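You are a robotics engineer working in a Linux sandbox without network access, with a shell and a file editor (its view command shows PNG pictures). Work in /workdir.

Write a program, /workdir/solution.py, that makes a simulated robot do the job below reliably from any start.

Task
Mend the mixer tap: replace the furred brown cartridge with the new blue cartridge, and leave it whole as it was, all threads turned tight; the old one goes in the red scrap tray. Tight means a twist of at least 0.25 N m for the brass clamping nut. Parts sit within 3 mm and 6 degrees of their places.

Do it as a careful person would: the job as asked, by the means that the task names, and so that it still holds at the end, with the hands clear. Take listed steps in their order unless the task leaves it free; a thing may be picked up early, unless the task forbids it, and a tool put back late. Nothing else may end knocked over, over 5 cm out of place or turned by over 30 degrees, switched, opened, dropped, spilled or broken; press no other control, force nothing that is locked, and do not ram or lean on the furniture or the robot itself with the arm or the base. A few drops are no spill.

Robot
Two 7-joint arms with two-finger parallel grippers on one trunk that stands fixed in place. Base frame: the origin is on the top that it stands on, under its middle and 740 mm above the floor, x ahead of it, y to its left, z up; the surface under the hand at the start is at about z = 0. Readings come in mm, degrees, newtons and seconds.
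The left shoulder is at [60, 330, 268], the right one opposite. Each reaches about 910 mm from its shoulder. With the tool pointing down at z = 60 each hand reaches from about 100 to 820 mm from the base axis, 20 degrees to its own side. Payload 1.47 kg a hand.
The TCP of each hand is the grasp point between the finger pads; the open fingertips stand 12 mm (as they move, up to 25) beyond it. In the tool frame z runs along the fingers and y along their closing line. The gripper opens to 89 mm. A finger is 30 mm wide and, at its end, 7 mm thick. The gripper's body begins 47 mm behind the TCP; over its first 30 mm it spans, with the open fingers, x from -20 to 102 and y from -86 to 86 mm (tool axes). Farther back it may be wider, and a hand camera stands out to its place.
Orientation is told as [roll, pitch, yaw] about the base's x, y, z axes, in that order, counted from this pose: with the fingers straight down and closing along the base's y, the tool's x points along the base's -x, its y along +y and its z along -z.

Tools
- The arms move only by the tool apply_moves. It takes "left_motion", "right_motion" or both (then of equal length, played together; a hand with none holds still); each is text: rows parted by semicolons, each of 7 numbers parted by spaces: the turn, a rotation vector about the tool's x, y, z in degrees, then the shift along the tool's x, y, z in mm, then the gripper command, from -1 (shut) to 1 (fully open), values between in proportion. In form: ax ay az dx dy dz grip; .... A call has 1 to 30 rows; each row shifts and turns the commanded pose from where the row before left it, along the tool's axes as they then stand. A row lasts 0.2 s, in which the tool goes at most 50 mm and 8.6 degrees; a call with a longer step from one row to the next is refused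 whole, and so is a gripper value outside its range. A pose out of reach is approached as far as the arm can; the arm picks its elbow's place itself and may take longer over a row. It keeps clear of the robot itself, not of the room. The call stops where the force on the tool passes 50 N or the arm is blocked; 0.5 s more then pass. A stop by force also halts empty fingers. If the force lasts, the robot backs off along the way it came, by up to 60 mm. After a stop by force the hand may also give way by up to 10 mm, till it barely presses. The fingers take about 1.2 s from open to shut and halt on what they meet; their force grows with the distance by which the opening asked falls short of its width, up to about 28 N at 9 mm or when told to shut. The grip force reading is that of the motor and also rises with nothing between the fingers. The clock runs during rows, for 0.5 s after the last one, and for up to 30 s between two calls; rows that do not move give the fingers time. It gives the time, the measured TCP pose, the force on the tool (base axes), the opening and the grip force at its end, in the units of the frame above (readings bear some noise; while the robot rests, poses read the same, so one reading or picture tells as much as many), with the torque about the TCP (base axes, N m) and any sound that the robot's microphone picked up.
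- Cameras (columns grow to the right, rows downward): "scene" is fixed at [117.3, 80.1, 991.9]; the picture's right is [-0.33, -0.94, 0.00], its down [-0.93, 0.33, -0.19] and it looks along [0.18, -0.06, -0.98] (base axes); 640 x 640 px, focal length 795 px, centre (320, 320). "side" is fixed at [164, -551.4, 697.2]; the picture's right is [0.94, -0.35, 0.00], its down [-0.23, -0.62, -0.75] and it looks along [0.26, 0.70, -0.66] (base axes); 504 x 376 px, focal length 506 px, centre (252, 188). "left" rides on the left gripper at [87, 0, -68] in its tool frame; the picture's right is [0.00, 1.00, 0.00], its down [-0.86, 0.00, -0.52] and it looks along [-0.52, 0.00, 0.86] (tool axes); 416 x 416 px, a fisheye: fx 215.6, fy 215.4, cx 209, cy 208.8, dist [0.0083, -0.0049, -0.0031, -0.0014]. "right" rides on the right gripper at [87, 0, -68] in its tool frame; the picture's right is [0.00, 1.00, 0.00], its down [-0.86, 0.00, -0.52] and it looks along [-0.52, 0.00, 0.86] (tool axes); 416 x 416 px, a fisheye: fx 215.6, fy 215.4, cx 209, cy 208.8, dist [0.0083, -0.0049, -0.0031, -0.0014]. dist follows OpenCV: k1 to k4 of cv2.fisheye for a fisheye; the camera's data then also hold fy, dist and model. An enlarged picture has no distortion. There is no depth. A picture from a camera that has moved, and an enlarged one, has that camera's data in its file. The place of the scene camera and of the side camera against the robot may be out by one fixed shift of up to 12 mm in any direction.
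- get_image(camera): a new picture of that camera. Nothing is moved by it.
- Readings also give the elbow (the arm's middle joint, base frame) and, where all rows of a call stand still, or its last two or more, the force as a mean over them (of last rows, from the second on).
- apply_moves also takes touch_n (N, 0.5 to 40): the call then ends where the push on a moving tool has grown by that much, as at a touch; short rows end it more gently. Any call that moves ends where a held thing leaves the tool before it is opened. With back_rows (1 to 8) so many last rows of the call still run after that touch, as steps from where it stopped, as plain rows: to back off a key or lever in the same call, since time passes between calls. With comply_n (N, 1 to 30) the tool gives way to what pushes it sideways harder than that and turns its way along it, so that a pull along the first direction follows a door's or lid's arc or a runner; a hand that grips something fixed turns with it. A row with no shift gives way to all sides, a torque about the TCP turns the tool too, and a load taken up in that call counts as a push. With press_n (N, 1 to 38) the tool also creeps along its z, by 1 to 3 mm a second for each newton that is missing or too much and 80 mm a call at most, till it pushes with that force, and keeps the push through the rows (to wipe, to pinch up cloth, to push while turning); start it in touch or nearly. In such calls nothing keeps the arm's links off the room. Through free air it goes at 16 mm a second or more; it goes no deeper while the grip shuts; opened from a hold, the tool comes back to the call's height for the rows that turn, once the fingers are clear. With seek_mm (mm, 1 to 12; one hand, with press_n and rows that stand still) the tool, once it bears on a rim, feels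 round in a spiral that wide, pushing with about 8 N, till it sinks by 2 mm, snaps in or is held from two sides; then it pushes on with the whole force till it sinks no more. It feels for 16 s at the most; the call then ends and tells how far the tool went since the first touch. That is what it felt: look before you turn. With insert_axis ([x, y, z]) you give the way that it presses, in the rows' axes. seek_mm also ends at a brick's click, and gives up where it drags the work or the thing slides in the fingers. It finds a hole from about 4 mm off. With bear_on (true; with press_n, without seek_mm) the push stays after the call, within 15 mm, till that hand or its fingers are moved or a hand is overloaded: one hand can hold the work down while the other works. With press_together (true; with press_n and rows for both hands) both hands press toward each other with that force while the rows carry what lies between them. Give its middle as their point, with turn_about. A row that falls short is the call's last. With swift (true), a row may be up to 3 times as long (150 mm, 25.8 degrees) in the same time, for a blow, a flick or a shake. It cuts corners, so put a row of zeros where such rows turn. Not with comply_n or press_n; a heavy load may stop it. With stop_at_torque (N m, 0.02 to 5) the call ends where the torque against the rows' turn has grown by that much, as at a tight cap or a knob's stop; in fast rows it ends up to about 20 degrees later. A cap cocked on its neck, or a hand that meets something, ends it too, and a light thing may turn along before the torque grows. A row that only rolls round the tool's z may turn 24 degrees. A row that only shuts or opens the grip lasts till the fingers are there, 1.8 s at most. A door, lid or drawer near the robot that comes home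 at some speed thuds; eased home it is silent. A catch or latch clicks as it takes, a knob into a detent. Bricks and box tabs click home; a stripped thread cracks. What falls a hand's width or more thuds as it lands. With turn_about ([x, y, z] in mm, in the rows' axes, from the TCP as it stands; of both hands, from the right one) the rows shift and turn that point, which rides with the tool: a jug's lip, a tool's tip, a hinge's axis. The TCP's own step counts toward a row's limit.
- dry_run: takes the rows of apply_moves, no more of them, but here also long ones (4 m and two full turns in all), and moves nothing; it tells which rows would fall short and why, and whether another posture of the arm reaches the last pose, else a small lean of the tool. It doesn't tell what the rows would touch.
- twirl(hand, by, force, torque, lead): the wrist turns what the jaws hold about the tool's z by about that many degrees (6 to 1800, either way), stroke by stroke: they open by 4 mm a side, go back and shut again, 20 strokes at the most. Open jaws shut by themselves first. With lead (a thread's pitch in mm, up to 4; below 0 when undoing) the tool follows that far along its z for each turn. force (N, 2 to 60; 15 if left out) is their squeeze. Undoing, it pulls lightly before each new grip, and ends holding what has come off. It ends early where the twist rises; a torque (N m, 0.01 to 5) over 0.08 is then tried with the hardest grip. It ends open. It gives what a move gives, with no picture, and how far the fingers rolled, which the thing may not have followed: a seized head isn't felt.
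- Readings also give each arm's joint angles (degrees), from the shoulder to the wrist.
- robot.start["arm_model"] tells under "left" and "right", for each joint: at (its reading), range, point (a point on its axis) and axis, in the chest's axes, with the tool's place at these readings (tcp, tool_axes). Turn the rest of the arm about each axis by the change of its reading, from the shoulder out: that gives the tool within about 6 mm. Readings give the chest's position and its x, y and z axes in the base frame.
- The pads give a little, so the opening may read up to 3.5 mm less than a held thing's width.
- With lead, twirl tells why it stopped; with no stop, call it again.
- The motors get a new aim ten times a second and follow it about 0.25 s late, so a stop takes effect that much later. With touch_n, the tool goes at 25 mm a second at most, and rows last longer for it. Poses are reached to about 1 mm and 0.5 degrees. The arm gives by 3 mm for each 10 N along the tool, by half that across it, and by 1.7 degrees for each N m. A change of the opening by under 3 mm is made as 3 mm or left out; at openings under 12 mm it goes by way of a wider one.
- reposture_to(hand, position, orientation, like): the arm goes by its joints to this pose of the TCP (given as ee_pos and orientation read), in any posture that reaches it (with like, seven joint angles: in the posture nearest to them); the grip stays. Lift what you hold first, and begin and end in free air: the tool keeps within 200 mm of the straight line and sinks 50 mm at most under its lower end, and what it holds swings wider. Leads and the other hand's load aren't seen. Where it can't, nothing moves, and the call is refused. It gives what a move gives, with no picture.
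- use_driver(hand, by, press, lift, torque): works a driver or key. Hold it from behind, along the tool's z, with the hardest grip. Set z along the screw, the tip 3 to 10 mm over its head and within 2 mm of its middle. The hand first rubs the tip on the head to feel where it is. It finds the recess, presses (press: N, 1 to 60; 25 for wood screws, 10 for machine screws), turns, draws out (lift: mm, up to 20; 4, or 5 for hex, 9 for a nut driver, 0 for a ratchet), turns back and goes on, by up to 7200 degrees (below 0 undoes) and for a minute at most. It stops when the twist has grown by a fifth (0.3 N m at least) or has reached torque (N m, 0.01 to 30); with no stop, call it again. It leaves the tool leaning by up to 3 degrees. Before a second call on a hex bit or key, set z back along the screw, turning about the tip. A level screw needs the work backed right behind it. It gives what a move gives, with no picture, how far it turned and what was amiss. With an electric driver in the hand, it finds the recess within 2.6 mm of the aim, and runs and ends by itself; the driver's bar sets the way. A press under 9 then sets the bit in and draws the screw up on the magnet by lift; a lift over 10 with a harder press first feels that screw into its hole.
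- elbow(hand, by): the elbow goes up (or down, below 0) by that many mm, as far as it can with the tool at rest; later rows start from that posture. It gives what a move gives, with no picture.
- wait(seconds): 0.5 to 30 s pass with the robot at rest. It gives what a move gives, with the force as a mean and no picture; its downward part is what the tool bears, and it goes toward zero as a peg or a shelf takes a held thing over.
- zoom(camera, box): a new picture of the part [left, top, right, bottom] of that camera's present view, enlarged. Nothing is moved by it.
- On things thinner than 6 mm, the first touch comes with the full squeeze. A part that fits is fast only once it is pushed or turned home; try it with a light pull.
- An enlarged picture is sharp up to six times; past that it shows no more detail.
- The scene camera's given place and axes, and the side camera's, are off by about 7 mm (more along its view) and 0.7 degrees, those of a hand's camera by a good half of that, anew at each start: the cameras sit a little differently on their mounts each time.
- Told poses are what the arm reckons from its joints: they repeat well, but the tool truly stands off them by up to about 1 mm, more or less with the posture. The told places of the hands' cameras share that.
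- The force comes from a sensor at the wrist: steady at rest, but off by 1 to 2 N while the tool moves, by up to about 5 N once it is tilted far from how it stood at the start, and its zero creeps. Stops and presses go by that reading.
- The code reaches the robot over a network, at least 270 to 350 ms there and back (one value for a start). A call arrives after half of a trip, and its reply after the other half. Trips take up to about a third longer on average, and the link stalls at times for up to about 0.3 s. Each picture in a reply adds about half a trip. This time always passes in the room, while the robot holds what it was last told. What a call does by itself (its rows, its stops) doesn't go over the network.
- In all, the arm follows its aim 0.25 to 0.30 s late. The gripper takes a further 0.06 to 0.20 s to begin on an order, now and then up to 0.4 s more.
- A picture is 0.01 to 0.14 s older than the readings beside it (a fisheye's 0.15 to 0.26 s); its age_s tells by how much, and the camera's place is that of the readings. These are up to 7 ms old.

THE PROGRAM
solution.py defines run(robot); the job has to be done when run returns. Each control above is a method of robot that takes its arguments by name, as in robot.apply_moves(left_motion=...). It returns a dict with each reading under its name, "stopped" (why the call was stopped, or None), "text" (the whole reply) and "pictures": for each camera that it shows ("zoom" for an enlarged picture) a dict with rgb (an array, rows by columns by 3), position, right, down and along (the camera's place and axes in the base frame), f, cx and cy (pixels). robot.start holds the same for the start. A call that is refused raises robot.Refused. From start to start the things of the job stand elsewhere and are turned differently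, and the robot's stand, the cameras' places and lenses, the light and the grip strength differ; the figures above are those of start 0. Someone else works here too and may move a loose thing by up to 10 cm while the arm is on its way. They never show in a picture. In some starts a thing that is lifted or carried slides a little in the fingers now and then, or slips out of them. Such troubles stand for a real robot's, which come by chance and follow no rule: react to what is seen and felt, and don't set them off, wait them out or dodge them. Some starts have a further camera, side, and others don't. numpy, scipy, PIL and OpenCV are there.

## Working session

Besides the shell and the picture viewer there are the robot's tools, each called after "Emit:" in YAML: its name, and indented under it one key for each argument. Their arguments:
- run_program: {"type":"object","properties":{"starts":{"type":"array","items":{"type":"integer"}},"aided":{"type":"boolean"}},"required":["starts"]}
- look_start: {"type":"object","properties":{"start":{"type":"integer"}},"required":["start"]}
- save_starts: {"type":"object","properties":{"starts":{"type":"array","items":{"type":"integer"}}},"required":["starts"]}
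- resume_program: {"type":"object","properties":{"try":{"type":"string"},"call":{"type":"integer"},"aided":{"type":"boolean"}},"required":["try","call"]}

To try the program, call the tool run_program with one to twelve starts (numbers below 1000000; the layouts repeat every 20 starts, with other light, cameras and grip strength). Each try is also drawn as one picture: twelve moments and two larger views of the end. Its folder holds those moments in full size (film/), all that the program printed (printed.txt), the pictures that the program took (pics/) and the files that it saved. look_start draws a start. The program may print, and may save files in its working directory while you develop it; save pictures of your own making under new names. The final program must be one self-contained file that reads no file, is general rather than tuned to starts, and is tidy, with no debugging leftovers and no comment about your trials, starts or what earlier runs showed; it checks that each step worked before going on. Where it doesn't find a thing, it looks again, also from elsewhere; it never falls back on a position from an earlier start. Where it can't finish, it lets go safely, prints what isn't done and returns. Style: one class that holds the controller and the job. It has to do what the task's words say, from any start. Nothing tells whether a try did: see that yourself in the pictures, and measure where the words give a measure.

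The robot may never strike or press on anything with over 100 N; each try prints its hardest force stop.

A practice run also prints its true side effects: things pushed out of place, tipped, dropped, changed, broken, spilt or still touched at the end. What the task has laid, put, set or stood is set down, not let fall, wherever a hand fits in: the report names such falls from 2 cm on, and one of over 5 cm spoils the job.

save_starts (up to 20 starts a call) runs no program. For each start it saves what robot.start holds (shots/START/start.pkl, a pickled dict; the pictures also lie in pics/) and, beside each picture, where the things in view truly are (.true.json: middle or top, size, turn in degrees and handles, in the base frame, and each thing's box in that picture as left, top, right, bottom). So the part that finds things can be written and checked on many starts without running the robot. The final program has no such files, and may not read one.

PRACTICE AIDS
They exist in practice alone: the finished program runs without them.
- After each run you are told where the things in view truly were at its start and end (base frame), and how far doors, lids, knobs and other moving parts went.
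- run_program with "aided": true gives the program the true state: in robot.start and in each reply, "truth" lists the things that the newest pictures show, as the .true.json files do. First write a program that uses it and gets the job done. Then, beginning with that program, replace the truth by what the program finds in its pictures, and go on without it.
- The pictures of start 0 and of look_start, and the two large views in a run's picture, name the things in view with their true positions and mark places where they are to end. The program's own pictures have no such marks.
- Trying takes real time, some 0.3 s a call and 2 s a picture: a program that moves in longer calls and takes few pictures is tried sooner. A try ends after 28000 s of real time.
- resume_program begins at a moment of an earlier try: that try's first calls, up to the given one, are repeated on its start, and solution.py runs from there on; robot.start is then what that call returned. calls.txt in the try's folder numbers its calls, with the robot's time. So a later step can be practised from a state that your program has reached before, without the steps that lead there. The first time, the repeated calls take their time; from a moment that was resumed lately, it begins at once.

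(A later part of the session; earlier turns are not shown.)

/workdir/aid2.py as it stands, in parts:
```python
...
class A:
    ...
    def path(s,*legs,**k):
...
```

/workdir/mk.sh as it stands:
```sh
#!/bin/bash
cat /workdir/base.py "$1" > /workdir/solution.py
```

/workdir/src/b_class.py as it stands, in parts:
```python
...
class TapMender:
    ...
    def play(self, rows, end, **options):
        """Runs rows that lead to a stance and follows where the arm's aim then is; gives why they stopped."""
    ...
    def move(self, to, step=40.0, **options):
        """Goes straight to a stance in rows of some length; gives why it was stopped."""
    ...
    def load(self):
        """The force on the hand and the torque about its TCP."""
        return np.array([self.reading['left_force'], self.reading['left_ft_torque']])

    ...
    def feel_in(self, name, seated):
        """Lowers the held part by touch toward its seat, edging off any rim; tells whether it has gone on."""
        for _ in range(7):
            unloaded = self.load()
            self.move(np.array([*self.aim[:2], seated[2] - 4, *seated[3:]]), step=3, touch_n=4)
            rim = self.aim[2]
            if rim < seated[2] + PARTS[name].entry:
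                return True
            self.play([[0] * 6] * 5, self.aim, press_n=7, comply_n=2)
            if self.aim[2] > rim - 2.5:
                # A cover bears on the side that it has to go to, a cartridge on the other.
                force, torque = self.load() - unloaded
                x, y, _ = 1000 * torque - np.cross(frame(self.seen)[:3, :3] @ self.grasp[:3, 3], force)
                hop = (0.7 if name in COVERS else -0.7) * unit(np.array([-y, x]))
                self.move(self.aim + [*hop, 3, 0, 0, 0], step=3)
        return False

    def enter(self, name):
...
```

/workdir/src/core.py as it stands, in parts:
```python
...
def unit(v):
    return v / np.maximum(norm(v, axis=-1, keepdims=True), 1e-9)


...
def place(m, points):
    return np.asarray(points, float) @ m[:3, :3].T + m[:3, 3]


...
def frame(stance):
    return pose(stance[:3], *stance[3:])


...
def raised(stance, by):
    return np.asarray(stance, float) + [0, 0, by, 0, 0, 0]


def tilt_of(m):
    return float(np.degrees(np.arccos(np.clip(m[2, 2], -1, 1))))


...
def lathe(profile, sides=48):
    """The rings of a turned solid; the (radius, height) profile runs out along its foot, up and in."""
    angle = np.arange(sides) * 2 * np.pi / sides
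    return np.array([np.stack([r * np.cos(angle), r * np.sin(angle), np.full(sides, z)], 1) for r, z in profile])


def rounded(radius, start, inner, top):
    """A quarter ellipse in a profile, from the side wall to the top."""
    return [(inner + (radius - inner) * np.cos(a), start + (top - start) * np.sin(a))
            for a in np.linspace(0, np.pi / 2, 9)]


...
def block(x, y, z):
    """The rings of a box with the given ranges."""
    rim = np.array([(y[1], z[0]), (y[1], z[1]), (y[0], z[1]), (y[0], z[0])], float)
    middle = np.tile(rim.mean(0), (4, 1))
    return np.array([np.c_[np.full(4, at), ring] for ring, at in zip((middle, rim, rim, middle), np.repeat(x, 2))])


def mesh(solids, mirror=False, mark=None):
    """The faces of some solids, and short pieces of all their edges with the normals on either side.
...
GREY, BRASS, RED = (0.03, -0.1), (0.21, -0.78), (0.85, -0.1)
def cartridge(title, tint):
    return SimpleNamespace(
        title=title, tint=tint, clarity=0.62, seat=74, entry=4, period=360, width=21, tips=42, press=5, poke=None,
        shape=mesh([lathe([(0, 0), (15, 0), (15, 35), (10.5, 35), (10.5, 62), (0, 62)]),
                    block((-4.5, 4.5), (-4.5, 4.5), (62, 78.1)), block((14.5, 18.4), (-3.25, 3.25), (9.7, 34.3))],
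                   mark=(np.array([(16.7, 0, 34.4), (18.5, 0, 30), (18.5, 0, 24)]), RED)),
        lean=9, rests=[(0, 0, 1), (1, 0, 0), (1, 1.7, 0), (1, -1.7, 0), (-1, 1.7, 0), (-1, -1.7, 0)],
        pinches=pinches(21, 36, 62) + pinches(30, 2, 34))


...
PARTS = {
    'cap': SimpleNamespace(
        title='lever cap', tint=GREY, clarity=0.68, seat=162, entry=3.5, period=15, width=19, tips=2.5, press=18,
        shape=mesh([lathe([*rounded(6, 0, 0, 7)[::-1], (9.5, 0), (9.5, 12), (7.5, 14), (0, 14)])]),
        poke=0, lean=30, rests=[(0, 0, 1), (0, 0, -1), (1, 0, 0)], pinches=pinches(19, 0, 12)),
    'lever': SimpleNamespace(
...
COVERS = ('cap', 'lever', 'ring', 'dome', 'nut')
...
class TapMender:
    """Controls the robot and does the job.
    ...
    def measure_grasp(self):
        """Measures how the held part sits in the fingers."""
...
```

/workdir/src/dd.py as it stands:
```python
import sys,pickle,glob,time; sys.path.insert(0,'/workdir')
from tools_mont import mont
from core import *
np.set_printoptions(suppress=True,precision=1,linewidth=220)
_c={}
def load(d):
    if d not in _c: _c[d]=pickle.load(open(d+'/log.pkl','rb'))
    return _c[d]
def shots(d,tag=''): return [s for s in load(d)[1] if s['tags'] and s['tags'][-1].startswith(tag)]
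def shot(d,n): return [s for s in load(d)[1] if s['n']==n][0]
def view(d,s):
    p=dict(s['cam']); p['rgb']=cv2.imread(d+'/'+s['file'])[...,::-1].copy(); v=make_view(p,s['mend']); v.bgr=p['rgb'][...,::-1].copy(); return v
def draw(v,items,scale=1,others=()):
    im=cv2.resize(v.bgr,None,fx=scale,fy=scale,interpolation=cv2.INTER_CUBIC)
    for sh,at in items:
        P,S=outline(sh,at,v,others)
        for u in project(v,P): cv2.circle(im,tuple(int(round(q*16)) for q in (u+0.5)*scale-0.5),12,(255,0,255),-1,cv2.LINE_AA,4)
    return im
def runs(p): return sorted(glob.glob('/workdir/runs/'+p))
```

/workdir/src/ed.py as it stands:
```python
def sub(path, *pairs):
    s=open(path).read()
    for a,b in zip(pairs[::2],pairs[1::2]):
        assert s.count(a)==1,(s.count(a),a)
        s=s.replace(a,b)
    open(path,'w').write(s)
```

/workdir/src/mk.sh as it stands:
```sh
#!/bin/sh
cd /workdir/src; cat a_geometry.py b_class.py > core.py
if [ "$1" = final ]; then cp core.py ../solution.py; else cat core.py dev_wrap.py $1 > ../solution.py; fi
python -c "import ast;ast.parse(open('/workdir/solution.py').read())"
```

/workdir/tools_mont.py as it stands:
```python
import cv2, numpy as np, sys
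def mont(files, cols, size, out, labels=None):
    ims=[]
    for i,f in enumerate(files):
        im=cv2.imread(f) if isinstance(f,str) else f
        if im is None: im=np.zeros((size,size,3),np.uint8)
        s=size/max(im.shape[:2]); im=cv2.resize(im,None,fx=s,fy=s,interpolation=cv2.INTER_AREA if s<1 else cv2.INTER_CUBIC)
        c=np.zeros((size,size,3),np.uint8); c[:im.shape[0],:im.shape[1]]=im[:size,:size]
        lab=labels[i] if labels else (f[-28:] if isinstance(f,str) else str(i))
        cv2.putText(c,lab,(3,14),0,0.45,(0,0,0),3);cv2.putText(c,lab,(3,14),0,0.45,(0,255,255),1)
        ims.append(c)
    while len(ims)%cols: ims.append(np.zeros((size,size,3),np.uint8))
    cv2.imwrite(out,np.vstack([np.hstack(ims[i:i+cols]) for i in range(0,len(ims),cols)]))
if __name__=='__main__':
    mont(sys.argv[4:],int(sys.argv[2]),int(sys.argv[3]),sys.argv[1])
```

```bash
cd /workdir; for s in 103 20 22 39; do echo "#### $s"; grep -h 'calibrate' runs/031_start$s/log.txt | cut -c1-120;  grep -h '==' runs/031_start$s/log.txt | cut -c7-170; done
```

```text
#### 103
  35    calibrate  [ 0.7  2.3 -8.1] [255.8  85.6   0.1] yaw -179.5 | true [231.0, 85.0, 52.0] -90.0 (2.6s)
== new hop offset [-2.2  0.5] ok False steps 7 time 47 moved [0.7 1.6] swivel 0.5 slide [-0.5  0.2  0.1]
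== new seek offset [-2.2  0.5] ok True steps 1 time 11 moved [ 3.8 -0.1] swivel 0.5 slide [-0.3 -0.1 -0.4]
== new hop offset [ 2.3 -0.3] ok True steps 1 time 6 moved [-0.8  0.7] swivel 0.1 slide [ 0.5 -0.1 -0. ]
== new seek offset [ 2.3 -0.3] ok True steps 1 time 8 moved [-0.4  0.7] swivel 0.1 slide [-0.1  0.  -0. ]
== new hop offset [-0.2  2.3] ok True steps 1 time 5 moved [ 1.1 -1.3] swivel 0.1 slide [ 0.3 -0.   0.2]
== new seek offset [-0.2  2.3] ok True steps 1 time 9 moved [ 1.9 -1.9] swivel 0.5 slide [-0.1  0.2 -2.3]
== nut hop offset [ 1.8 -1.4] ok True steps 2 time 18 moved [-0.8  0.7] swivel 0.2 slide [ 0.  -0.4  0.1]
== nut seek offset [ 1.8 -1.4] ok True steps 1 time 24 moved [0.6 3.2] swivel 0.1 slide [-0.2  0.1 -0.2]
== nut hop offset [0.4 2.3] ok True steps 6 time 37 moved [-1.3 -3.1] swivel 0.1 slide [0.1 0.5 0.5]
== nut seek offset [0.4 2.3] ok True steps 3 time 60 moved [-4.1 -0.6] swivel 0.1 slide [ 0.4 -0.2  0.1]
== nut hop offset [-2.3  0.3] ok True steps 4 time 29 moved [ 2.  -1.5] swivel 0.2 slide [-0.4  0.2  0.4]
== nut seek offset [-2.3  0.3] ok True steps 1 time 18 moved [ 1.9 -3.7] swivel 0.1 slide [0.1 0.1 0.2]
== dome hop offset [ 1.4 -1.8] ok True steps 2 time 18 moved [0.  1.6] swivel 0.7 slide [-0.9  0.6 -0.6]
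== dome seek offset [ 1.4 -1.8] ok True steps 1 time 14 moved [-0.7  2.1] swivel 1.1 slide [-0.1 -0.4 -0. ]
== dome hop offset [2.3 0.3] ok True steps 5 time 35 moved [-1.6  0.1] swivel 2.7 slide [-0.3 -0.3  0.6]
== dome seek offset [2.3 0.3] ok True steps 0 time 6 moved [-1.5 -0.2] swivel 0.1 slide [ 0.7 -0.2  0. ]
== ring hop offset [-0.9  2.1] ok True steps 3 time 18 moved [ 1.5 -1.7] swivel 0.2 slide [-0.1  0.4 -0. ]
== ring seek offset [-0.9  2.1] ok True steps 1 time 12 moved [ 2.8 -1.1] swivel 0.1 slide [-0.1  0.3  0.1]
== ring hop offset [ 0.1 -2.3] ok True steps 3 time 21 moved [0.5 2.3] swivel 0.1 slide [ 0.  -0.5  0.2]
== ring seek offset [ 0.1 -2.3] ok True steps 1 time 12 moved [1.6 3.1] swivel 0.2 slide [0.6 0.2 0.5]
== lever hop offset [-2.2 -0.5] ok True steps 3 time 20 moved [3.1 1.3] swivel 0.2 slide [ 0.8 -0.2 -0.1]
== lever seek offset [-2.2 -0.5] ok True steps 1 time 9 moved [3.7 0.6] swivel 0.2 slide [ 0.5 -0.1 -1. ]
== lever hop offset [-0.   2.3] ok True steps 1 time 5 moved [ 1.1 -2.1] swivel 0.1 slide [ 0.1  0.1 -0.3]
== lever seek offset [-0.   2.3] ok True steps 1 time 23 moved [ 1.5 -1.3] swivel 0.2 slide [ 0.7  0.  -0.1]
== cap hop trouble the lever cap slipped out of the fingers
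== cap seek offset [-0.8  2.1] ok True steps 0 time 2 moved [ 0.1 -0.4] swivel 0.4 slide [ 0.2 -0.9 -0.4]
== cap hop offset [0.2 2.3] ok True steps 0 time 2 moved [ 0.2 -0.4] swivel 0.2 slide [ 0.2 -0.2  0. ]
== cap seek offset [0.2 2.3] ok True steps 1 time 6 moved [ 0.7 -2. ] swivel 0.2 slide [-0.6  0.1  0.6]
#### 20
  35    calibrate  [-2.   0.1 -5. ] [304.4 134.9  -0.1] yaw 179.1 | true [281.0, 135.0, 52.0] -90.0 (2.6s)
== new hop offset [ 1.7 -1.5] ok True steps 1 time 6 moved [-0.3  0.9] swivel 0.2 slide [-0.3  0.2  1. ]
== new seek offset [ 1.7 -1.5] ok True steps 1 time 8 moved [-0.5  1.1] swivel 0.1 slide [0.5 0.  0.9]
== new hop offset [-1.9 -1.3] ok True steps 6 time 35 moved [4.1 1.4] swivel 1.3 slide [-1.3  0.2 -0. ]
== new seek offset [-1.9 -1.3] ok True steps 1 time 12 moved [ 1.8 -0.3] swivel 0.9 slide [1.  0.7 0.5]
== new hop offset [2.3 0.3] ok True steps 1 time 6 moved [-0.8  0.1] swivel 0.5 slide [ 0.2 -0.1 -0.4]
== new seek offset [2.3 0.3] ok True steps 1 time 22 moved [-2.3  0.4] swivel 1.2 slide [ 0.5 -0.8  0.2]
== nut hop offset [-1.4  1.8] ok True steps 1 time 12 moved [ 1.4 -1.2] swivel 0.3 slide [ 0. -0. -0.]
== nut seek offset [-1.4  1.8] ok True steps 1 time 19 moved [ 3.3 -4.3] swivel 0.0 slide [ 0.1 -0.  -0.7]
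== nut hop offset [-0.5  2.3] ok True steps 6 time 37 moved [ 0.1 -2.6] swivel 0.1 slide [0.1 0.  0.6]
== nut seek offset [-0.5  2.3] ok True steps 1 time 20 moved [ 1.3 -5.1] swivel 0.2 slide [-0.3  0.1  0.4]
== nut hop offset [-0.3  2.3] ok True steps 4 time 25 moved [ 0.5 -2.2] swivel 0.1 slide [-0.  -0.3 -0.2]
== nut seek offset [-0.3  2.3] ok True steps 1 time 21 moved [ 1.7 -5.5] swivel 0.1 slide [-0.2  0.4  0.3]
== dome hop offset [-0.6 -2.2] ok True steps 3 time 20 moved [0.5 1.6] swivel 0.2 slide [ 0.3  0.1 -0. ]
== dome seek offset [-0.6 -2.2] ok False steps 3 time 30 moved [0.3 2.1] swivel 1.0 slide [-0.2  0.3 -0.2]
== dome hop offset [1.4 1.8] ok False steps 7 time 50 moved [-0.1 -0.9] swivel 4.7 slide [-1.4 -0.   0.2]
== dome seek offset [1.4 1.8] ok False steps 3 time 27 moved [ 1.6 -1.5] swivel 8.7 slide [-2.6  0.1  0.9]
== ring hop offset [ 1.7 -1.5] ok True steps 1 time 9 moved [-0.3  0.7] swivel 0.4 slide [ 0.3 -0.  -0.1]
== ring seek offset [ 1.7 -1.5] ok True steps 1 time 11 moved [-0.8  1.6] swivel 0.6 slide [-0.3 -0.   0.5]
== ring hop offset [-0.7 -2.2] ok True steps 6 time 36 moved [1.1 3.1] swivel 0.2 slide [ 0.4 -0.3  0.3]
== ring seek offset [-0.7 -2.2] ok True steps 1 time 11 moved [1.4 1.8] swivel 0.4 slide [-0.4  0.1  0.3]
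== lever hop offset [ 2.2 -0.5] ok True steps 1 time 5 moved [0.5 0.2] swivel 1.1 slide [-1.   0.4  0.9]
== lever seek offset [ 2.2 -0.5] ok True steps 1 time 8 moved [-0.8  0.7] swivel 0.6 slide [-0.  -0.3  0.4]
== lever hop offset [ 1.7 -1.5] ok True steps 2 time 11 moved [-0.6  2. ] swivel 0.3 slide [-0.2 -0.2 -0.5]
== lever seek offset [ 1.7 -1.5] ok True steps 1 time 8 moved [-0.2  1.7] swivel 0.5 slide [ 0.4 -0.1  0.1]
== cap hop offset [-1.1  2. ] ok True steps 1 time 5 moved [ 0.6 -1.1] swivel 0.2 slide [ 0.5 -0.3  0.5]
== cap seek offset [-1.1  2. ] ok True steps 1 time 7 moved [ 1.4 -2. ] swivel 0.2 slide [-0.1  0.3 -0.9]
== cap hop offset [1.  2.1] ok True steps 1 time 5 moved [-0.4 -1.4] swivel 0.1 slide [-0.  -0.2 -0.1]
== cap seek offset [1.  2.1] ok True steps 1 time 9 moved [-0.8 -2. ] swivel 0.7 slide [0.3 0.1 0.1]
#### 22
  35    calibrate  [-2.5 -0.   0.1] [304.4 185.9   0.1] yaw -180.0 | true [281.0, 185.0, 52.0] -90.0 (2.6s)
== new hop offset [-0.8 -2.1] ok False steps 7 time 47 moved [3. 3.] swivel 3.8 slide [-2.5  0.8 -0.4]
== new seek offset [-0.8 -2.1] ok True steps 1 time 13 moved [3.4 1. ] swivel 0.5 slide [0.1 0.  1.1]
== new hop offset [ 2.2 -0.5] ok True steps 0 time 3 moved [ 0.1 -0.1] swivel 0.3 slide [-0.   0.1 -0. ]
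== new seek offset [ 2.2 -0.5] ok True steps 1 time 13 moved [-0.5 -0.5] swivel 2.3 slide [-0.4 -0.5 -0.6]
== new hop offset [ 1.8 -1.4] ok True steps 1 time 9 moved [0.4 0.8] swivel 0.1 slide [ 0.1 -0.4 -0.1]
== new seek offset [ 1.8 -1.4] ok True steps 1 time 8 moved [2.4 1.3] swivel 1.9 slide [-0.9  0.1  0. ]
== nut hop offset [-2.1 -0.8] ok True steps 5 time 35 moved [2.9 0.1] swivel 0.0 slide [ 0.3  0.  -0.1]
== nut seek offset [-2.1 -0.8] ok True steps 1 time 16 moved [2.6 3.3] swivel 0.2 slide [-0.3 -0.2  0.3]
== nut hop offset [ 2.1 -0.9] ok True steps 6 time 41 moved [-1.9  0.7] swivel 0.1 slide [0.1 0.  0.2]
== nut seek offset [ 2.1 -0.9] ok True steps 3 time 56 moved [-1.8 -0.2] swivel 0.2 slide [-0.2  0.3 -0.3]
== nut hop offset [-0.8 -2.2] ok True steps 2 time 17 moved [0.9 1. ] swivel 0.2 slide [-0.2  0.1  0.3]
== nut seek offset [-0.8 -2.2] ok True steps 1 time 15 moved [1.1 1.7] swivel 0.4 slide [0.4 0.2 0.5]
== dome hop offset [-1.8 -1.5] ok False steps 7 time 47 moved [1.9 1.1] swivel 3.6 slide [1.7 0.5 0.3]
== dome seek offset [-1.8 -1.5] ok True steps 2 time 21 moved [1.6 0.6] swivel 0.7 slide [-0.1 -0.1  0.4]
== dome hop offset [1.3 1.9] ok False steps 7 time 50 moved [-4.3 -1.1] swivel 4.0 slide [1.7 0.3 0.1]
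== dome seek offset [1.3 1.9] ok True steps 1 time 12 moved [-1.7 -1.8] swivel 2.6 slide [-0.3 -0.2  0.3]
== ring hop offset [ 1.8 -1.4] ok True steps 1 time 10 moved [-0.3  0.8] swivel 0.4 slide [ 0.2 -0.2  0.4]
== ring seek offset [ 1.8 -1.4] ok True steps 1 time 10 moved [-0.9  1.9] swivel 0.4 slide [ 0.  -0.2 -0.2]
== ring hop offset [-1.8  1.4] ok True steps 4 time 24 moved [ 2.3 -0.7] swivel 0.2 slide [-0.4 -0.1  0.4]
== ring seek offset [-1.8  1.4] ok True steps 1 time 11 moved [ 2.3 -1.6] swivel 4.1 slide [ 0.9 -0.3  0.7]
== lever hop offset [1.8 1.4] ok True steps 1 time 5 moved [-0.  -1.2] swivel 0.6 slide [ 0.2  0.3 -0.3]
== lever seek offset [1.8 1.4] ok True steps 1 time 8 moved [-0.3 -1.3] swivel 0.1 slide [-0.1  0.1  0.5]
== lever hop offset [ 2.3 -0.5] ok True steps 1 time 6 moved [-1.   0.2] swivel 0.1 slide [ 0.3 -0.1 -0. ]
== lever seek offset [ 2.3 -0.5] ok True steps 0 time 3 moved [-0.   0.3] swivel 0.1 slide [-0.2  0.4  0.2]
== cap hop offset [-0.4  2.3] ok True steps 0 time 2 moved [ 0.3 -0.4] swivel 0.4 slide [ 0.2 -0.7  0. ]
== cap seek offset [-0.4  2.3] ok True steps 1 time 7 moved [ 0.7 -2.3] swivel 0.6 slide [-0.4 -0.1 -0. ]
== cap hop offset [-1.8  1.4] ok True steps 1 time 5 moved [ 2.2 -0.9] swivel 1.0 slide [ 0.4  0.3 -0.1]
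== cap seek offset [-1.8  1.4] ok True steps 1 time 11 moved [ 2.1 -1.7] swivel 0.3 slide [ 0.   0.5 -0.3]
#### 39
  35    calibrate  [-0.3 -0.1  0.8] [305.1 134.6  -0.3] yaw 179.6 | true [281.0, 135.0, 52.0] -90.0 (2.7s)
== new hop offset [ 2.2 -0.6] ok True steps 1 time 5 moved [0.4 0.1] swivel 1.8 slide [-0.5  0.   1.7]
== new seek offset [ 2.2 -0.6] ok True steps 0 time 3 moved [-0.3  0. ] swivel 0.3 slide [ 0.4  0.1 -0.6]
== new hop offset [ 1.9 -1.3] ok True steps 2 time 12 moved [0.4 0.6] swivel 1.1 slide [-0.8 -0.2  0.8]
== new seek offset [ 1.9 -1.3] ok True steps 1 time 8 moved [1.7 1.2] swivel 0.4 slide [-1.  -0.2  1. ]
== new hop offset [1.5 1.7] ok True steps 0 time 3 moved [ 0.  -0.3] swivel 0.2 slide [ 0.4 -0.3  0.5]
== new seek offset [1.5 1.7] ok True steps 0 time 3 moved [ 0.1 -0.3] swivel 0.2 slide [-0.1 -0.1  0.5]
== nut hop offset [-0.8 -2.1] ok True steps 3 time 20 moved [0.  0.5] swivel 0.1 slide [ 0.1 -0.5 -0.1]
== nut seek offset [-0.8 -2.1] ok False steps 3 time 64 moved [3.5 0.4] swivel 0.1 slide [-0.   0.1  0. ]
== nut hop offset [ 1.8 -1.4] ok False steps 7 time 50 moved [-2.1 -1.9] swivel 0.0 slide [0.1 0.3 0. ]
== nut seek offset [ 1.8 -1.4] ok False steps 3 time 64 moved [-9.1 -0.1] swivel 0.3 slide [0.5 0.1 0.1]
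== nut hop offset [-2.3  0. ] ok True steps 3 time 24 moved [ 2.  -1.1] swivel 0.1 slide [-0.1  0.4 -0.1]
== nut seek offset [-2.3  0. ] ok False steps 3 time 64 moved [-2.  2.] swivel 0.2 slide [ 0.4 -0.7 -0. ]
== dome hop offset [2.1 1. ] ok True steps 4 time 23 moved [-0.8 -0.2] swivel 3.3 slide [-0.9  0.2  0.5]
== dome seek offset [2.1 1. ] ok False steps 3 time 29 moved [ 0.1 -0.4] swivel 7.9 slide [-2.4 -0.1  1.2]
== dome hop offset [ 2.1 -1. ] ok False steps 7 time 51 moved [0.9 1.4] swivel 6.8 slide [-1.7  0.1  1.3]
== dome seek trouble sits badly
== ring hop offset [-0.3 -2.3] ok True steps 6 time 35 moved [0.7 3.5] swivel 0.4 slide [-0.2 -0.6  0.6]
== ring seek offset [-0.3 -2.3] ok True steps 1 time 11 moved [1.4 3.1] swivel 0.2 slide [0.6 0.3 0.3]
== ring hop offset [-0.6  2.2] ok True steps 1 time 6 moved [ 1.1 -0.8] swivel 0.3 slide [-0.3  0.1 -0. ]
== ring seek offset [-0.6  2.2] ok True steps 1 time 12 moved [ 1.9 -2.1] swivel 0.5 slide [ 0.1 -0.1  0.5]
== lever hop offset [-1.4  1.8] ok True steps 1 time 5 moved [ 2.2 -1.1] swivel 0.1 slide [-0.   0.  -0.5]
== lever seek offset [-1.4  1.8] ok True steps 1 time 8 moved [ 2.3 -1.5] swivel 0.2 slide [0.1 0.1 0.1]
== lever hop offset [0.8 2.2] ok True steps 1 time 5 moved [ 0.2 -1.5] swivel 0.1 slide [ 0.   0.1 -0.4]
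== lever seek offset [0.8 2.2] ok True steps 1 time 22 moved [-0.1 -1.3] swivel 0.5 slide [ 0.4 -0.1  0.2]
== cap hop offset [ 1.7 -1.6] ok True steps 2 time 11 moved [-0.9  1.7] swivel 0.9 slide [-0.9 -0.1  0.3]
== cap seek offset [ 1.7 -1.6] ok True steps 1 time 8 moved [-1.   1.1] swivel 2.5 slide [-0.   0.4  0.1]
== cap hop offset [ 2.3 -0.1] ok True steps 1 time 4 moved [-0.3  0.4] swivel 2.6 slide [-0.2 -0.2 -0.2]
== cap seek offset [ 2.3 -0.1] ok True steps 0 time 2 moved [-0.6  0.2] swivel 2.4 slide [-0.   0.2 -0.4]
```

```bash
cd /workdir; cat > /tmp/b1.py <<'E'
import sys,re
sys.path.insert(0,'/workdir/src')
from dd import *
from collections import defaultdict
np.set_printoptions(suppress=True,precision=2,linewidth=220,floatmode='fixed',sign=' ')
A=defaultdict(list)
for d in runs(sys.argv[1]):
    E=defaultdict(list);T=defaultdict(list)
    for line in open(d+'/log.txt'):
        m=re.match(r' *(\d+) +measure_grasp (\w+) True .* at \[(.*?)\] tilt \d+ \| ERR \[(.*?)\].* age 0',line)
        if m:
            s=shot(d,int(m[1])); E[m[2]].append(frame(s['seen'])[:3,:3].T@np.array(m[4].split(),float))
        m=re.match(r' *(\d+) +measure_tap (\w*) w (\S+) \[(.*?)\] yaw (\S+) \| true \[(.*?)\] (\S+)',line)
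        if m:
            s=shot(d,int(m[1]))
            T[(m[2],len(s['stack']))].append(np.array(m[4].split(),float)[:2]-np.array(m[6].split(','),float)[:2])
    print(d[14:],*['%s %s'%(k,np.mean(v,0)) for k,v in E.items()])
    print('      tap',*['%s%d %s'%(*k,np.mean(v,0)) for k,v in T.items() if k[0]])
    for k,v in E.items(): A[k].append(np.mean(v,0))
    for k,v in T.items(): A[k].append(np.mean(v,0))
for k,v in A.items(): print(k,np.mean(v,0),np.std(v,0),len(v))
E
python /tmp/b1.py '031_*'; python /tmp/b1.py '023_*' | tail -22
```

```text
031_start103 cap [ 0.62  0.66 -0.11] lever [ 2.28  0.82 -0.28] ring [ 1.68  0.60 -0.33] dome [ 1.11  0.62  0.49] nut [-0.26  0.35  0.42] old [ 0.81  0.30  0.00] new [ 1.38  0.50  0.00]
      tap new0 [ 23.29   0.54] nut1 [ 24.21   0.54] dome2 [ 24.06   0.60] ring3 [ 24.20   0.46] lever4 [ 23.74   0.60] cap5 [ 23.85   0.50]
031_start20 cap [-0.38  0.01  0.40] lever [ 1.29  0.16 -0.21] ring [ 0.10 -0.05  0.17] dome [-0.06 -0.04  0.52] nut [ 0.36 -0.58  0.40] old [ 1.68 -0.34 -1.29] new [-0.28 -0.31  0.29]
      tap new0 [22.83 -0.26] nut1 [ 22.93   0.40] dome2 [22.80 -0.18] ring3 [23.02 -0.10] lever4 [22.60 -0.26] cap5 [22.88 -0.10]
031_start22 cap [-0.21  0.88  0.31] lever [ 0.81  1.17 -0.22] ring [ 0.21  0.68 -0.07] dome [-0.09  0.93  0.33] nut [-0.58 -0.30  0.42] old [ 2.78  1.11 -2.51] new [ 1.65  0.95 -1.23]
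      tap new0 [ 21.82   1.07] nut1 [ 22.76   1.37] dome2 [ 22.72   1.06] ring3 [ 22.84   0.94] lever4 [ 22.48   1.00] cap5 [ 22.82   0.72]
031_start39 cap [-0.12 -0.15  0.13] lever [ 1.06  0.01 -0.21] ring [ 0.49 -0.22 -0.36] dome [ 0.59 -0.18 -0.11] nut [ 0.60  0.15  0.25] old [ 1.98 -0.32 -0.90] new [ 0.99  0.09 -0.59]
      tap new0 [23.31 -0.46] nut1 [ 23.89   0.33] dome2 [23.38 -0.43] ring3 [23.16 -0.54] lever4 [22.80 -0.54] cap5 [22.90 -0.60]
cap [-0.02  0.35  0.18] [ 0.38  0.43  0.20] 4
lever [ 1.36  0.54 -0.23] [ 0.56  0.48  0.03] 4
ring [ 0.62  0.25 -0.15] [ 0.63  0.39  0.22] 4
dome [ 0.39  0.33  0.31] [ 0.50  0.46  0.25] 4
nut [ 0.03 -0.10  0.37] [ 0.47  0.36  0.07] 4
old [ 1.81  0.19 -1.17] [ 0.71  0.59  0.90] 4
new [ 0.94  0.31 -0.38] [ 0.74  0.47  0.58] 4
('', 5) [ 23.25   0.20] [ 0.64  0.36] 4
('', 4) [ 23.30   0.19] [ 0.55  0.63] 4
('', 3) [ 23.57   0.24] [ 0.57  0.57] 4
('', 2) [ 23.27   0.10] [ 0.68  0.36] 4
('', 1) [ 23.68   0.30] [ 0.54  0.55] 4
('', 0) [ 23.00   0.14] [ 0.90  0.60] 4
('new', 0) [ 22.81   0.23] [ 0.60  0.62] 4
('nut', 1) [ 23.45   0.66] [ 0.62  0.42] 4
('dome', 2) [ 23.24   0.26] [ 0.54  0.60] 4
('ring', 3) [ 23.30   0.19] [ 0.53  0.56] 4
('lever', 4) [ 22.91   0.20] [ 0.50  0.62] 4
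('cap', 5) [ 23.11   0.13] [ 0.43  0.52] 4
      tap new0 [22.40 -0.30] nut1 [22.50 -0.20] dome2 [23.20 -0.60] ring3 [22.80 -0.70] lever4 [22.80 -0.70] cap5 [23.30 -0.80]
023_start51 cap [-0.11 -0.15  0.35] lever [-0.63 -0.01  1.36] ring [-0.10 -0.30  0.10] dome [-0.35 -0.05  0.20] nut [ 0.14  0.03  0.70] old [ 3.16  0.20 -1.59] new [ 0.80 -0.20 -0.70]
      tap new0 [22.80 -0.20] nut1 [23.60 -0.60] dome2 [23.60 -0.40] ring3 [23.10 -0.40] lever4 [23.10 -0.40] cap5 [22.70 -0.50]
cap [ 0.11 -0.10  0.05] [ 0.42  0.58  0.41] 12
lever [ 0.03  0.01  1.08] [ 0.38  0.81  0.31] 12
ring [ 0.35 -0.15 -0.13] [ 0.45  0.43  0.35] 12
dome [ 0.30  0.01  0.25] [ 0.37  0.56  0.36] 12
nut [ 0.30 -0.07  0.26] [ 0.43  0.26  0.38] 12
old [ 2.15  0.16 -1.43] [ 1.00  0.56  0.90] 12
new [ 0.47  0.20 -0.34] [ 0.50  0.62  0.48] 12
('', 5) [23.12 -0.10] [ 0.44  0.64] 12
('', 4) [23.12 -0.08] [ 0.45  0.74] 12
('', 3) [23.14 -0.18] [ 0.32  0.80] 12
('', 2) [23.27 -0.16] [ 0.43  0.80] 12
('', 1) [23.47 -0.07] [ 0.57  0.79] 12
('', 0) [22.68 -0.18] [ 0.38  0.85] 12
('new', 0) [22.66 -0.17] [ 0.34  0.76] 12
('nut', 1) [ 23.12   0.18] [ 0.60  0.93] 12
('dome', 2) [23.24 -0.13] [ 0.37  0.91] 12
('ring', 3) [23.03 -0.22] [ 0.41  0.93] 12
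('lever', 4) [22.98 -0.23] [ 0.43  0.86] 12
('cap', 5) [23.02 -0.29] [ 0.48  0.76] 12
```

```bash
cd /workdir; cat > /tmp/b2.py <<'E'
import sys,re
sys.path.insert(0,'/workdir/src')
from dd import *
import core
from multiprocessing import Pool
np.set_printoptions(suppress=True,precision=2,linewidth=220,floatmode='fixed',sign=' ')
def cart(r,rn): return mesh([lathe([(0, 0), (r, 0), (r, 35), (rn, 35), (rn, 62), (0, 62)]),
                    block((-4.5, 4.5), (-4.5, 4.5), (62, 78.1)), block((14.5, 18.4), (-3.25, 3.25), (9.7, 34.3))],
                   mark=(np.array([(16.7, 0, 34.4), (18.5, 0, 30), (18.5, 0, 24)]), RED))
def lev(r,arm):
    hub = lathe([(0, 0), (r, 0), *rounded(r, 19.8, 15.5, 24.9), (5, 24.9), (5, 30), (4, 31), (0, 31)])
    return mesh([hub, block(*arm)], mirror=True, mark=(lathe([(2, 31.1), (5.1, 28.5)], 6).reshape(-1, 3), BRASS))
def one(a):
    d,name,arg=a
    if name=='new': PARTS['new'].shape=cart(*arg); mid=np.array([1.7,0,39.05])
    else: core.NEAR_LEVER=lev(*arg); mid=np.array([28.55,0,15.5])
    E=[]
    for s in shots(d,'measure_grasp-'+name)[::2][:4]:
        t=s['truth'].get(name)
        if not t or t['n']!=s['n'] or t['tilt']>8: continue
        j=TapMender.__new__(TapMender); j.held=name; j.seen=s['seen']; j.grasp=s['grasp']; j.reading={'left_finger_gap':s['gap']}
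        v=view(d,s); j.look_closely=lambda *a:v
        if j.measure_grasp():
            at=frame(j.seen)@j.grasp
            E.append(np.r_[frame(j.seen)[:3,:3].T@(place(at,mid)-t['centre']),tilt_of(at)-t['tilt']])
    return np.mean(E,0) if E else np.full(4,np.nan)
if __name__=='__main__':
    ds=runs('031_*')+runs('023_*')
    with Pool(2) as p:
        for name,arg in eval(sys.argv[1]):
            R=np.array(p.map(one,[(d,name,arg) for d in ds]))
            print(name,arg,np.nanmean(R,0),np.nanstd(R,0),R[:,0])
E
time python /tmp/b2.py "[('new',(15,10.5)),('new',(14.9,10.5)),('new',(14.85,10.4)),('lever',(20.9,((15,78),(-9,9),(16,23)))),('lever',(20.75,((15,78),(-9,9),(16,23)))),('lever',(20.9,((15,77.6),(-8.8,8.8),(16,23))))]"
```

```text
new (15, 10.5) [ 0.70  0.13 -0.47  0.20] [ 0.76  0.51  0.63  0.59] [ 1.39 -0.20  1.47  1.85  0.58  0.61 -0.39  0.40  0.93 -0.41  0.25  2.26  0.47  1.11 -0.03  0.85]
new (14.9, 10.5) [ 0.99  0.12 -0.76  0.52] [ 1.05  0.51  0.77  0.74] [ 1.87 -0.20  1.98  2.46  0.61  2.53  0.26  0.51  0.92 -1.11  0.75  2.46  0.67  1.82 -0.07  0.38]
new (14.85, 10.4) [-0.09  0.12  0.19  0.19] [ 0.82  0.52  0.67  0.54] [ 0.92 -0.72  0.82  0.93  0.17 -0.19 -1.19 -0.20 -0.73 -1.28 -0.45  1.80 -0.31 -0.37 -0.83  0.17]
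lever (20.9, ((15, 78), (-9, 9), (16, 23))) [-0.18  0.00  0.80 -0.29] [ 0.74  0.57  0.62  0.42] [ 1.81  0.40  0.44  0.47 -0.44 -0.16 -0.94 -0.54 -0.22 -0.87  0.27 -0.15 -1.27 -0.02 -0.98 -0.71]
lever (20.75, ((15, 78), (-9, 9), (16, 23))) [-0.80 -0.04  1.35 -0.25] [ 0.84  0.52  0.77  0.47] [ 1.25  0.35 -0.01  0.24 -1.07 -1.34 -1.49 -1.42 -0.99 -1.36 -0.44 -1.06 -1.69 -0.63 -1.77 -1.41]
lever (20.9, ((15, 77.6), (-8.8, 8.8), (16, 23))) [-0.21  0.02  0.94 -0.15] [ 0.88  0.59  0.58  0.58] [ 1.96  1.13  0.58 -0.10 -0.46  0.06 -0.82 -0.54 -0.43 -0.90  0.08 -0.09 -1.97 -0.07 -1.01 -0.79]
real	2m26.679s
user	4m14.547s
sys	0m2.294s
```

```bash
cd /workdir/src; python - <<'E'
from ed import sub
sub('a_geometry.py','lathe([(0, 0), (15, 0), (15, 35), (10.5, 35), (10.5, 62), (0, 62)])','lathe([(0, 0), (14.85, 0), (14.85, 35), (10.4, 35), (10.4, 62), (0, 62)])')
sub('b_class.py',
'''        """Lowers the held part by touch toward its seat, edging off any rim; tells whether it has gone on."""
        for _ in range(7):
            unloaded = self.load()
            self.move(np.array([*self.aim[:2], seated[2] - 4, *seated[3:]]), step=3, touch_n=4)
            rim = self.aim[2]
            if rim < seated[2] + PARTS[name].entry:
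                return True
            self.play([[0] * 6] * 5, self.aim, press_n=7, comply_n=2)
            if self.aim[2] > rim - 2.5:
                # A cover bears on the side that it has to go to, a cartridge on the other.
                force, torque = self.load() - unloaded
                x, y, _ = 1000 * torque - np.cross(frame(self.seen)[:3, :3] @ self.grasp[:3, 3], force)
                hop = (0.7 if name in COVERS else -0.7) * unit(np.array([-y, x]))
                self.move(self.aim + [*hop, 3, 0, 0, 0], step=3)
        return False
''','''        """Lowers the held part by touch toward its seat, working it off any rim; tells whether it has gone on."""
        for remedy in ('edge', 'edge', 'edge', 'spiral', 'edge', 'edge', 'spiral', None):
            unloaded = self.load()
            self.move(np.array([*self.aim[:2], seated[2] - 4, *seated[3:]]), step=3, touch_n=4)
            if self.aim[2] < seated[2] + PARTS[name].entry:
                return True
            if remedy == 'edge':
                self.edge_off(name, unloaded)
            elif remedy == 'spiral':
                self.play([[0] * 6] * 5, self.aim, press_n=8, seek_mm=4)
                self.move(raised(self.aim, 2), step=3)
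        return False

    def edge_off(self, name, unloaded):
        """Lets the held part slide off the rim that it bears on; if it won't, shifts it the way the torque tells."""
        rim = self.aim[2]
        self.play([[0] * 6] * 5, self.aim, press_n=7, comply_n=2)
        if self.aim[2] > rim - 2.5:
            # A cover bears on the side that it has to go to, a cartridge on the other.
            force, torque = self.load() - unloaded
            x, y, _ = 1000 * torque - np.cross(frame(self.seen)[:3, :3] @ self.grasp[:3, 3], force)
            hop = (0.8 if name in COVERS else -0.8) * unit(np.array([-y, x]))
            self.move(raised(self.aim, 6), step=3)
            self.move(self.aim + [*hop, 0, 0, 0, 0])
''')
E
./mk.sh; awk 'length>120' core.py; grep -n "def unscrew" -A22 b_class.py; for s in 103 20 22 39; do grep -A3 'unscrew nut' ../runs/031_start$s/log.txt | cut -c1-200 | head -4; done
```

```text
619:    def unscrew(self, depth):
620-        """Turns the gripped nut out of some depth of thread, and on until a light pull takes it up."""
621-        left = 0
622-        for again in range(9):
623-            if left <= 0:
624-                if not self.move(raised(self.aim, 5), step=0.7, touch_n=7):
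625-                    return
626-                left = 240 if again else 360 * max(depth, 0) / PITCH + 120
627-            if not again:
628-                self.spin(12, step=3)
629-            if abs(self.twist()) > 0.7:
630-                break
631-            if self.aim[5] > 180:
632-                self.regrip(-60 * int((self.aim[5] + 15) / 60))
633-            by = min(max(left, 30), 305 - self.aim[5])
634-            left = 0 if self.spin(by, rise=by * PITCH / 360, stop_at_torque=0.3) else left - by
635-        self.let_go()
636-        raise LookupError('the nut would not come off')
637-
638-    def screw_tight(self):
639-        """Runs the nut down its thread and pulls it tight."""
640-        rest, turned = 0.0, 0.0
641-        for _ in range(10):
 154      unscrew nut t 251.7
 155      . {'touch_n': 7} [255.6, 85.3, 116.5] [-0.2, 0.1, 0.5] F [0.1, 0.0, 0.0] Tz 0.0 gap 42.8 the force on the tool changed by as much 
 156        twist nut 0.05 yaw 12.4 (0.0s)
 157      . {'stop_at_torque': 0.3} [255.5, 85.6, 117.7] [0.0, 0.0, -54.7] F [2.2, -1.5, -2.2] Tz 0.03 gap 42.5  
 133      unscrew nut t 216.3
 134      . {'touch_n': 7} [304.1, 135.1, 116.7] [0.1, 0.1, 0.2] F [-1.6, 2.8, 3.0] Tz 0.14 gap 42.4 the force on the tool changed by as much 
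 135        twist nut 0.04 yaw 12.0 (0.0s)
 136      . {'stop_at_torque': 0.3} [304.4, 135.8, 117.7] [0.0, 0.1, -54.8] F [5.2, 0.6, -2.8] Tz -0.04 gap 42.4  
 135      unscrew nut t 223.4
 136      . {'touch_n': 7} [304.0, 185.4, 115.8] [0.0, 0.0, 0.0] F [1.4, -2.0, 0.1] Tz -0.07 gap 42.5 the force on the tool changed by as much 
 137        twist nut -0.05 yaw 12.2 (0.0s)
 138      . {'stop_at_torque': 0.3} [304.5, 185.9, 117.3] [-0.1, 0.1, -54.8] F [-1.7, -0.3, 0.3] Tz -0.02 gap 42.5  
 135      unscrew nut t 225.6
 136      . {'touch_n': 7} [304.6, 135.3, 115.9] [0.1, 0.3, 0.1] F [0.1, -0.1, 0.2] Tz -0.04 gap 42.4 the force on the tool changed by as much 
 137        twist nut -0.04 yaw 11.9 (0.0s)
 138      . {'stop_at_torque': 0.3} [304.6, 135.6, 117.4] [-0.1, 0.1, -54.8] F [2.1, 1.9, -2.1] Tz 0.04 gap 42.4  
```

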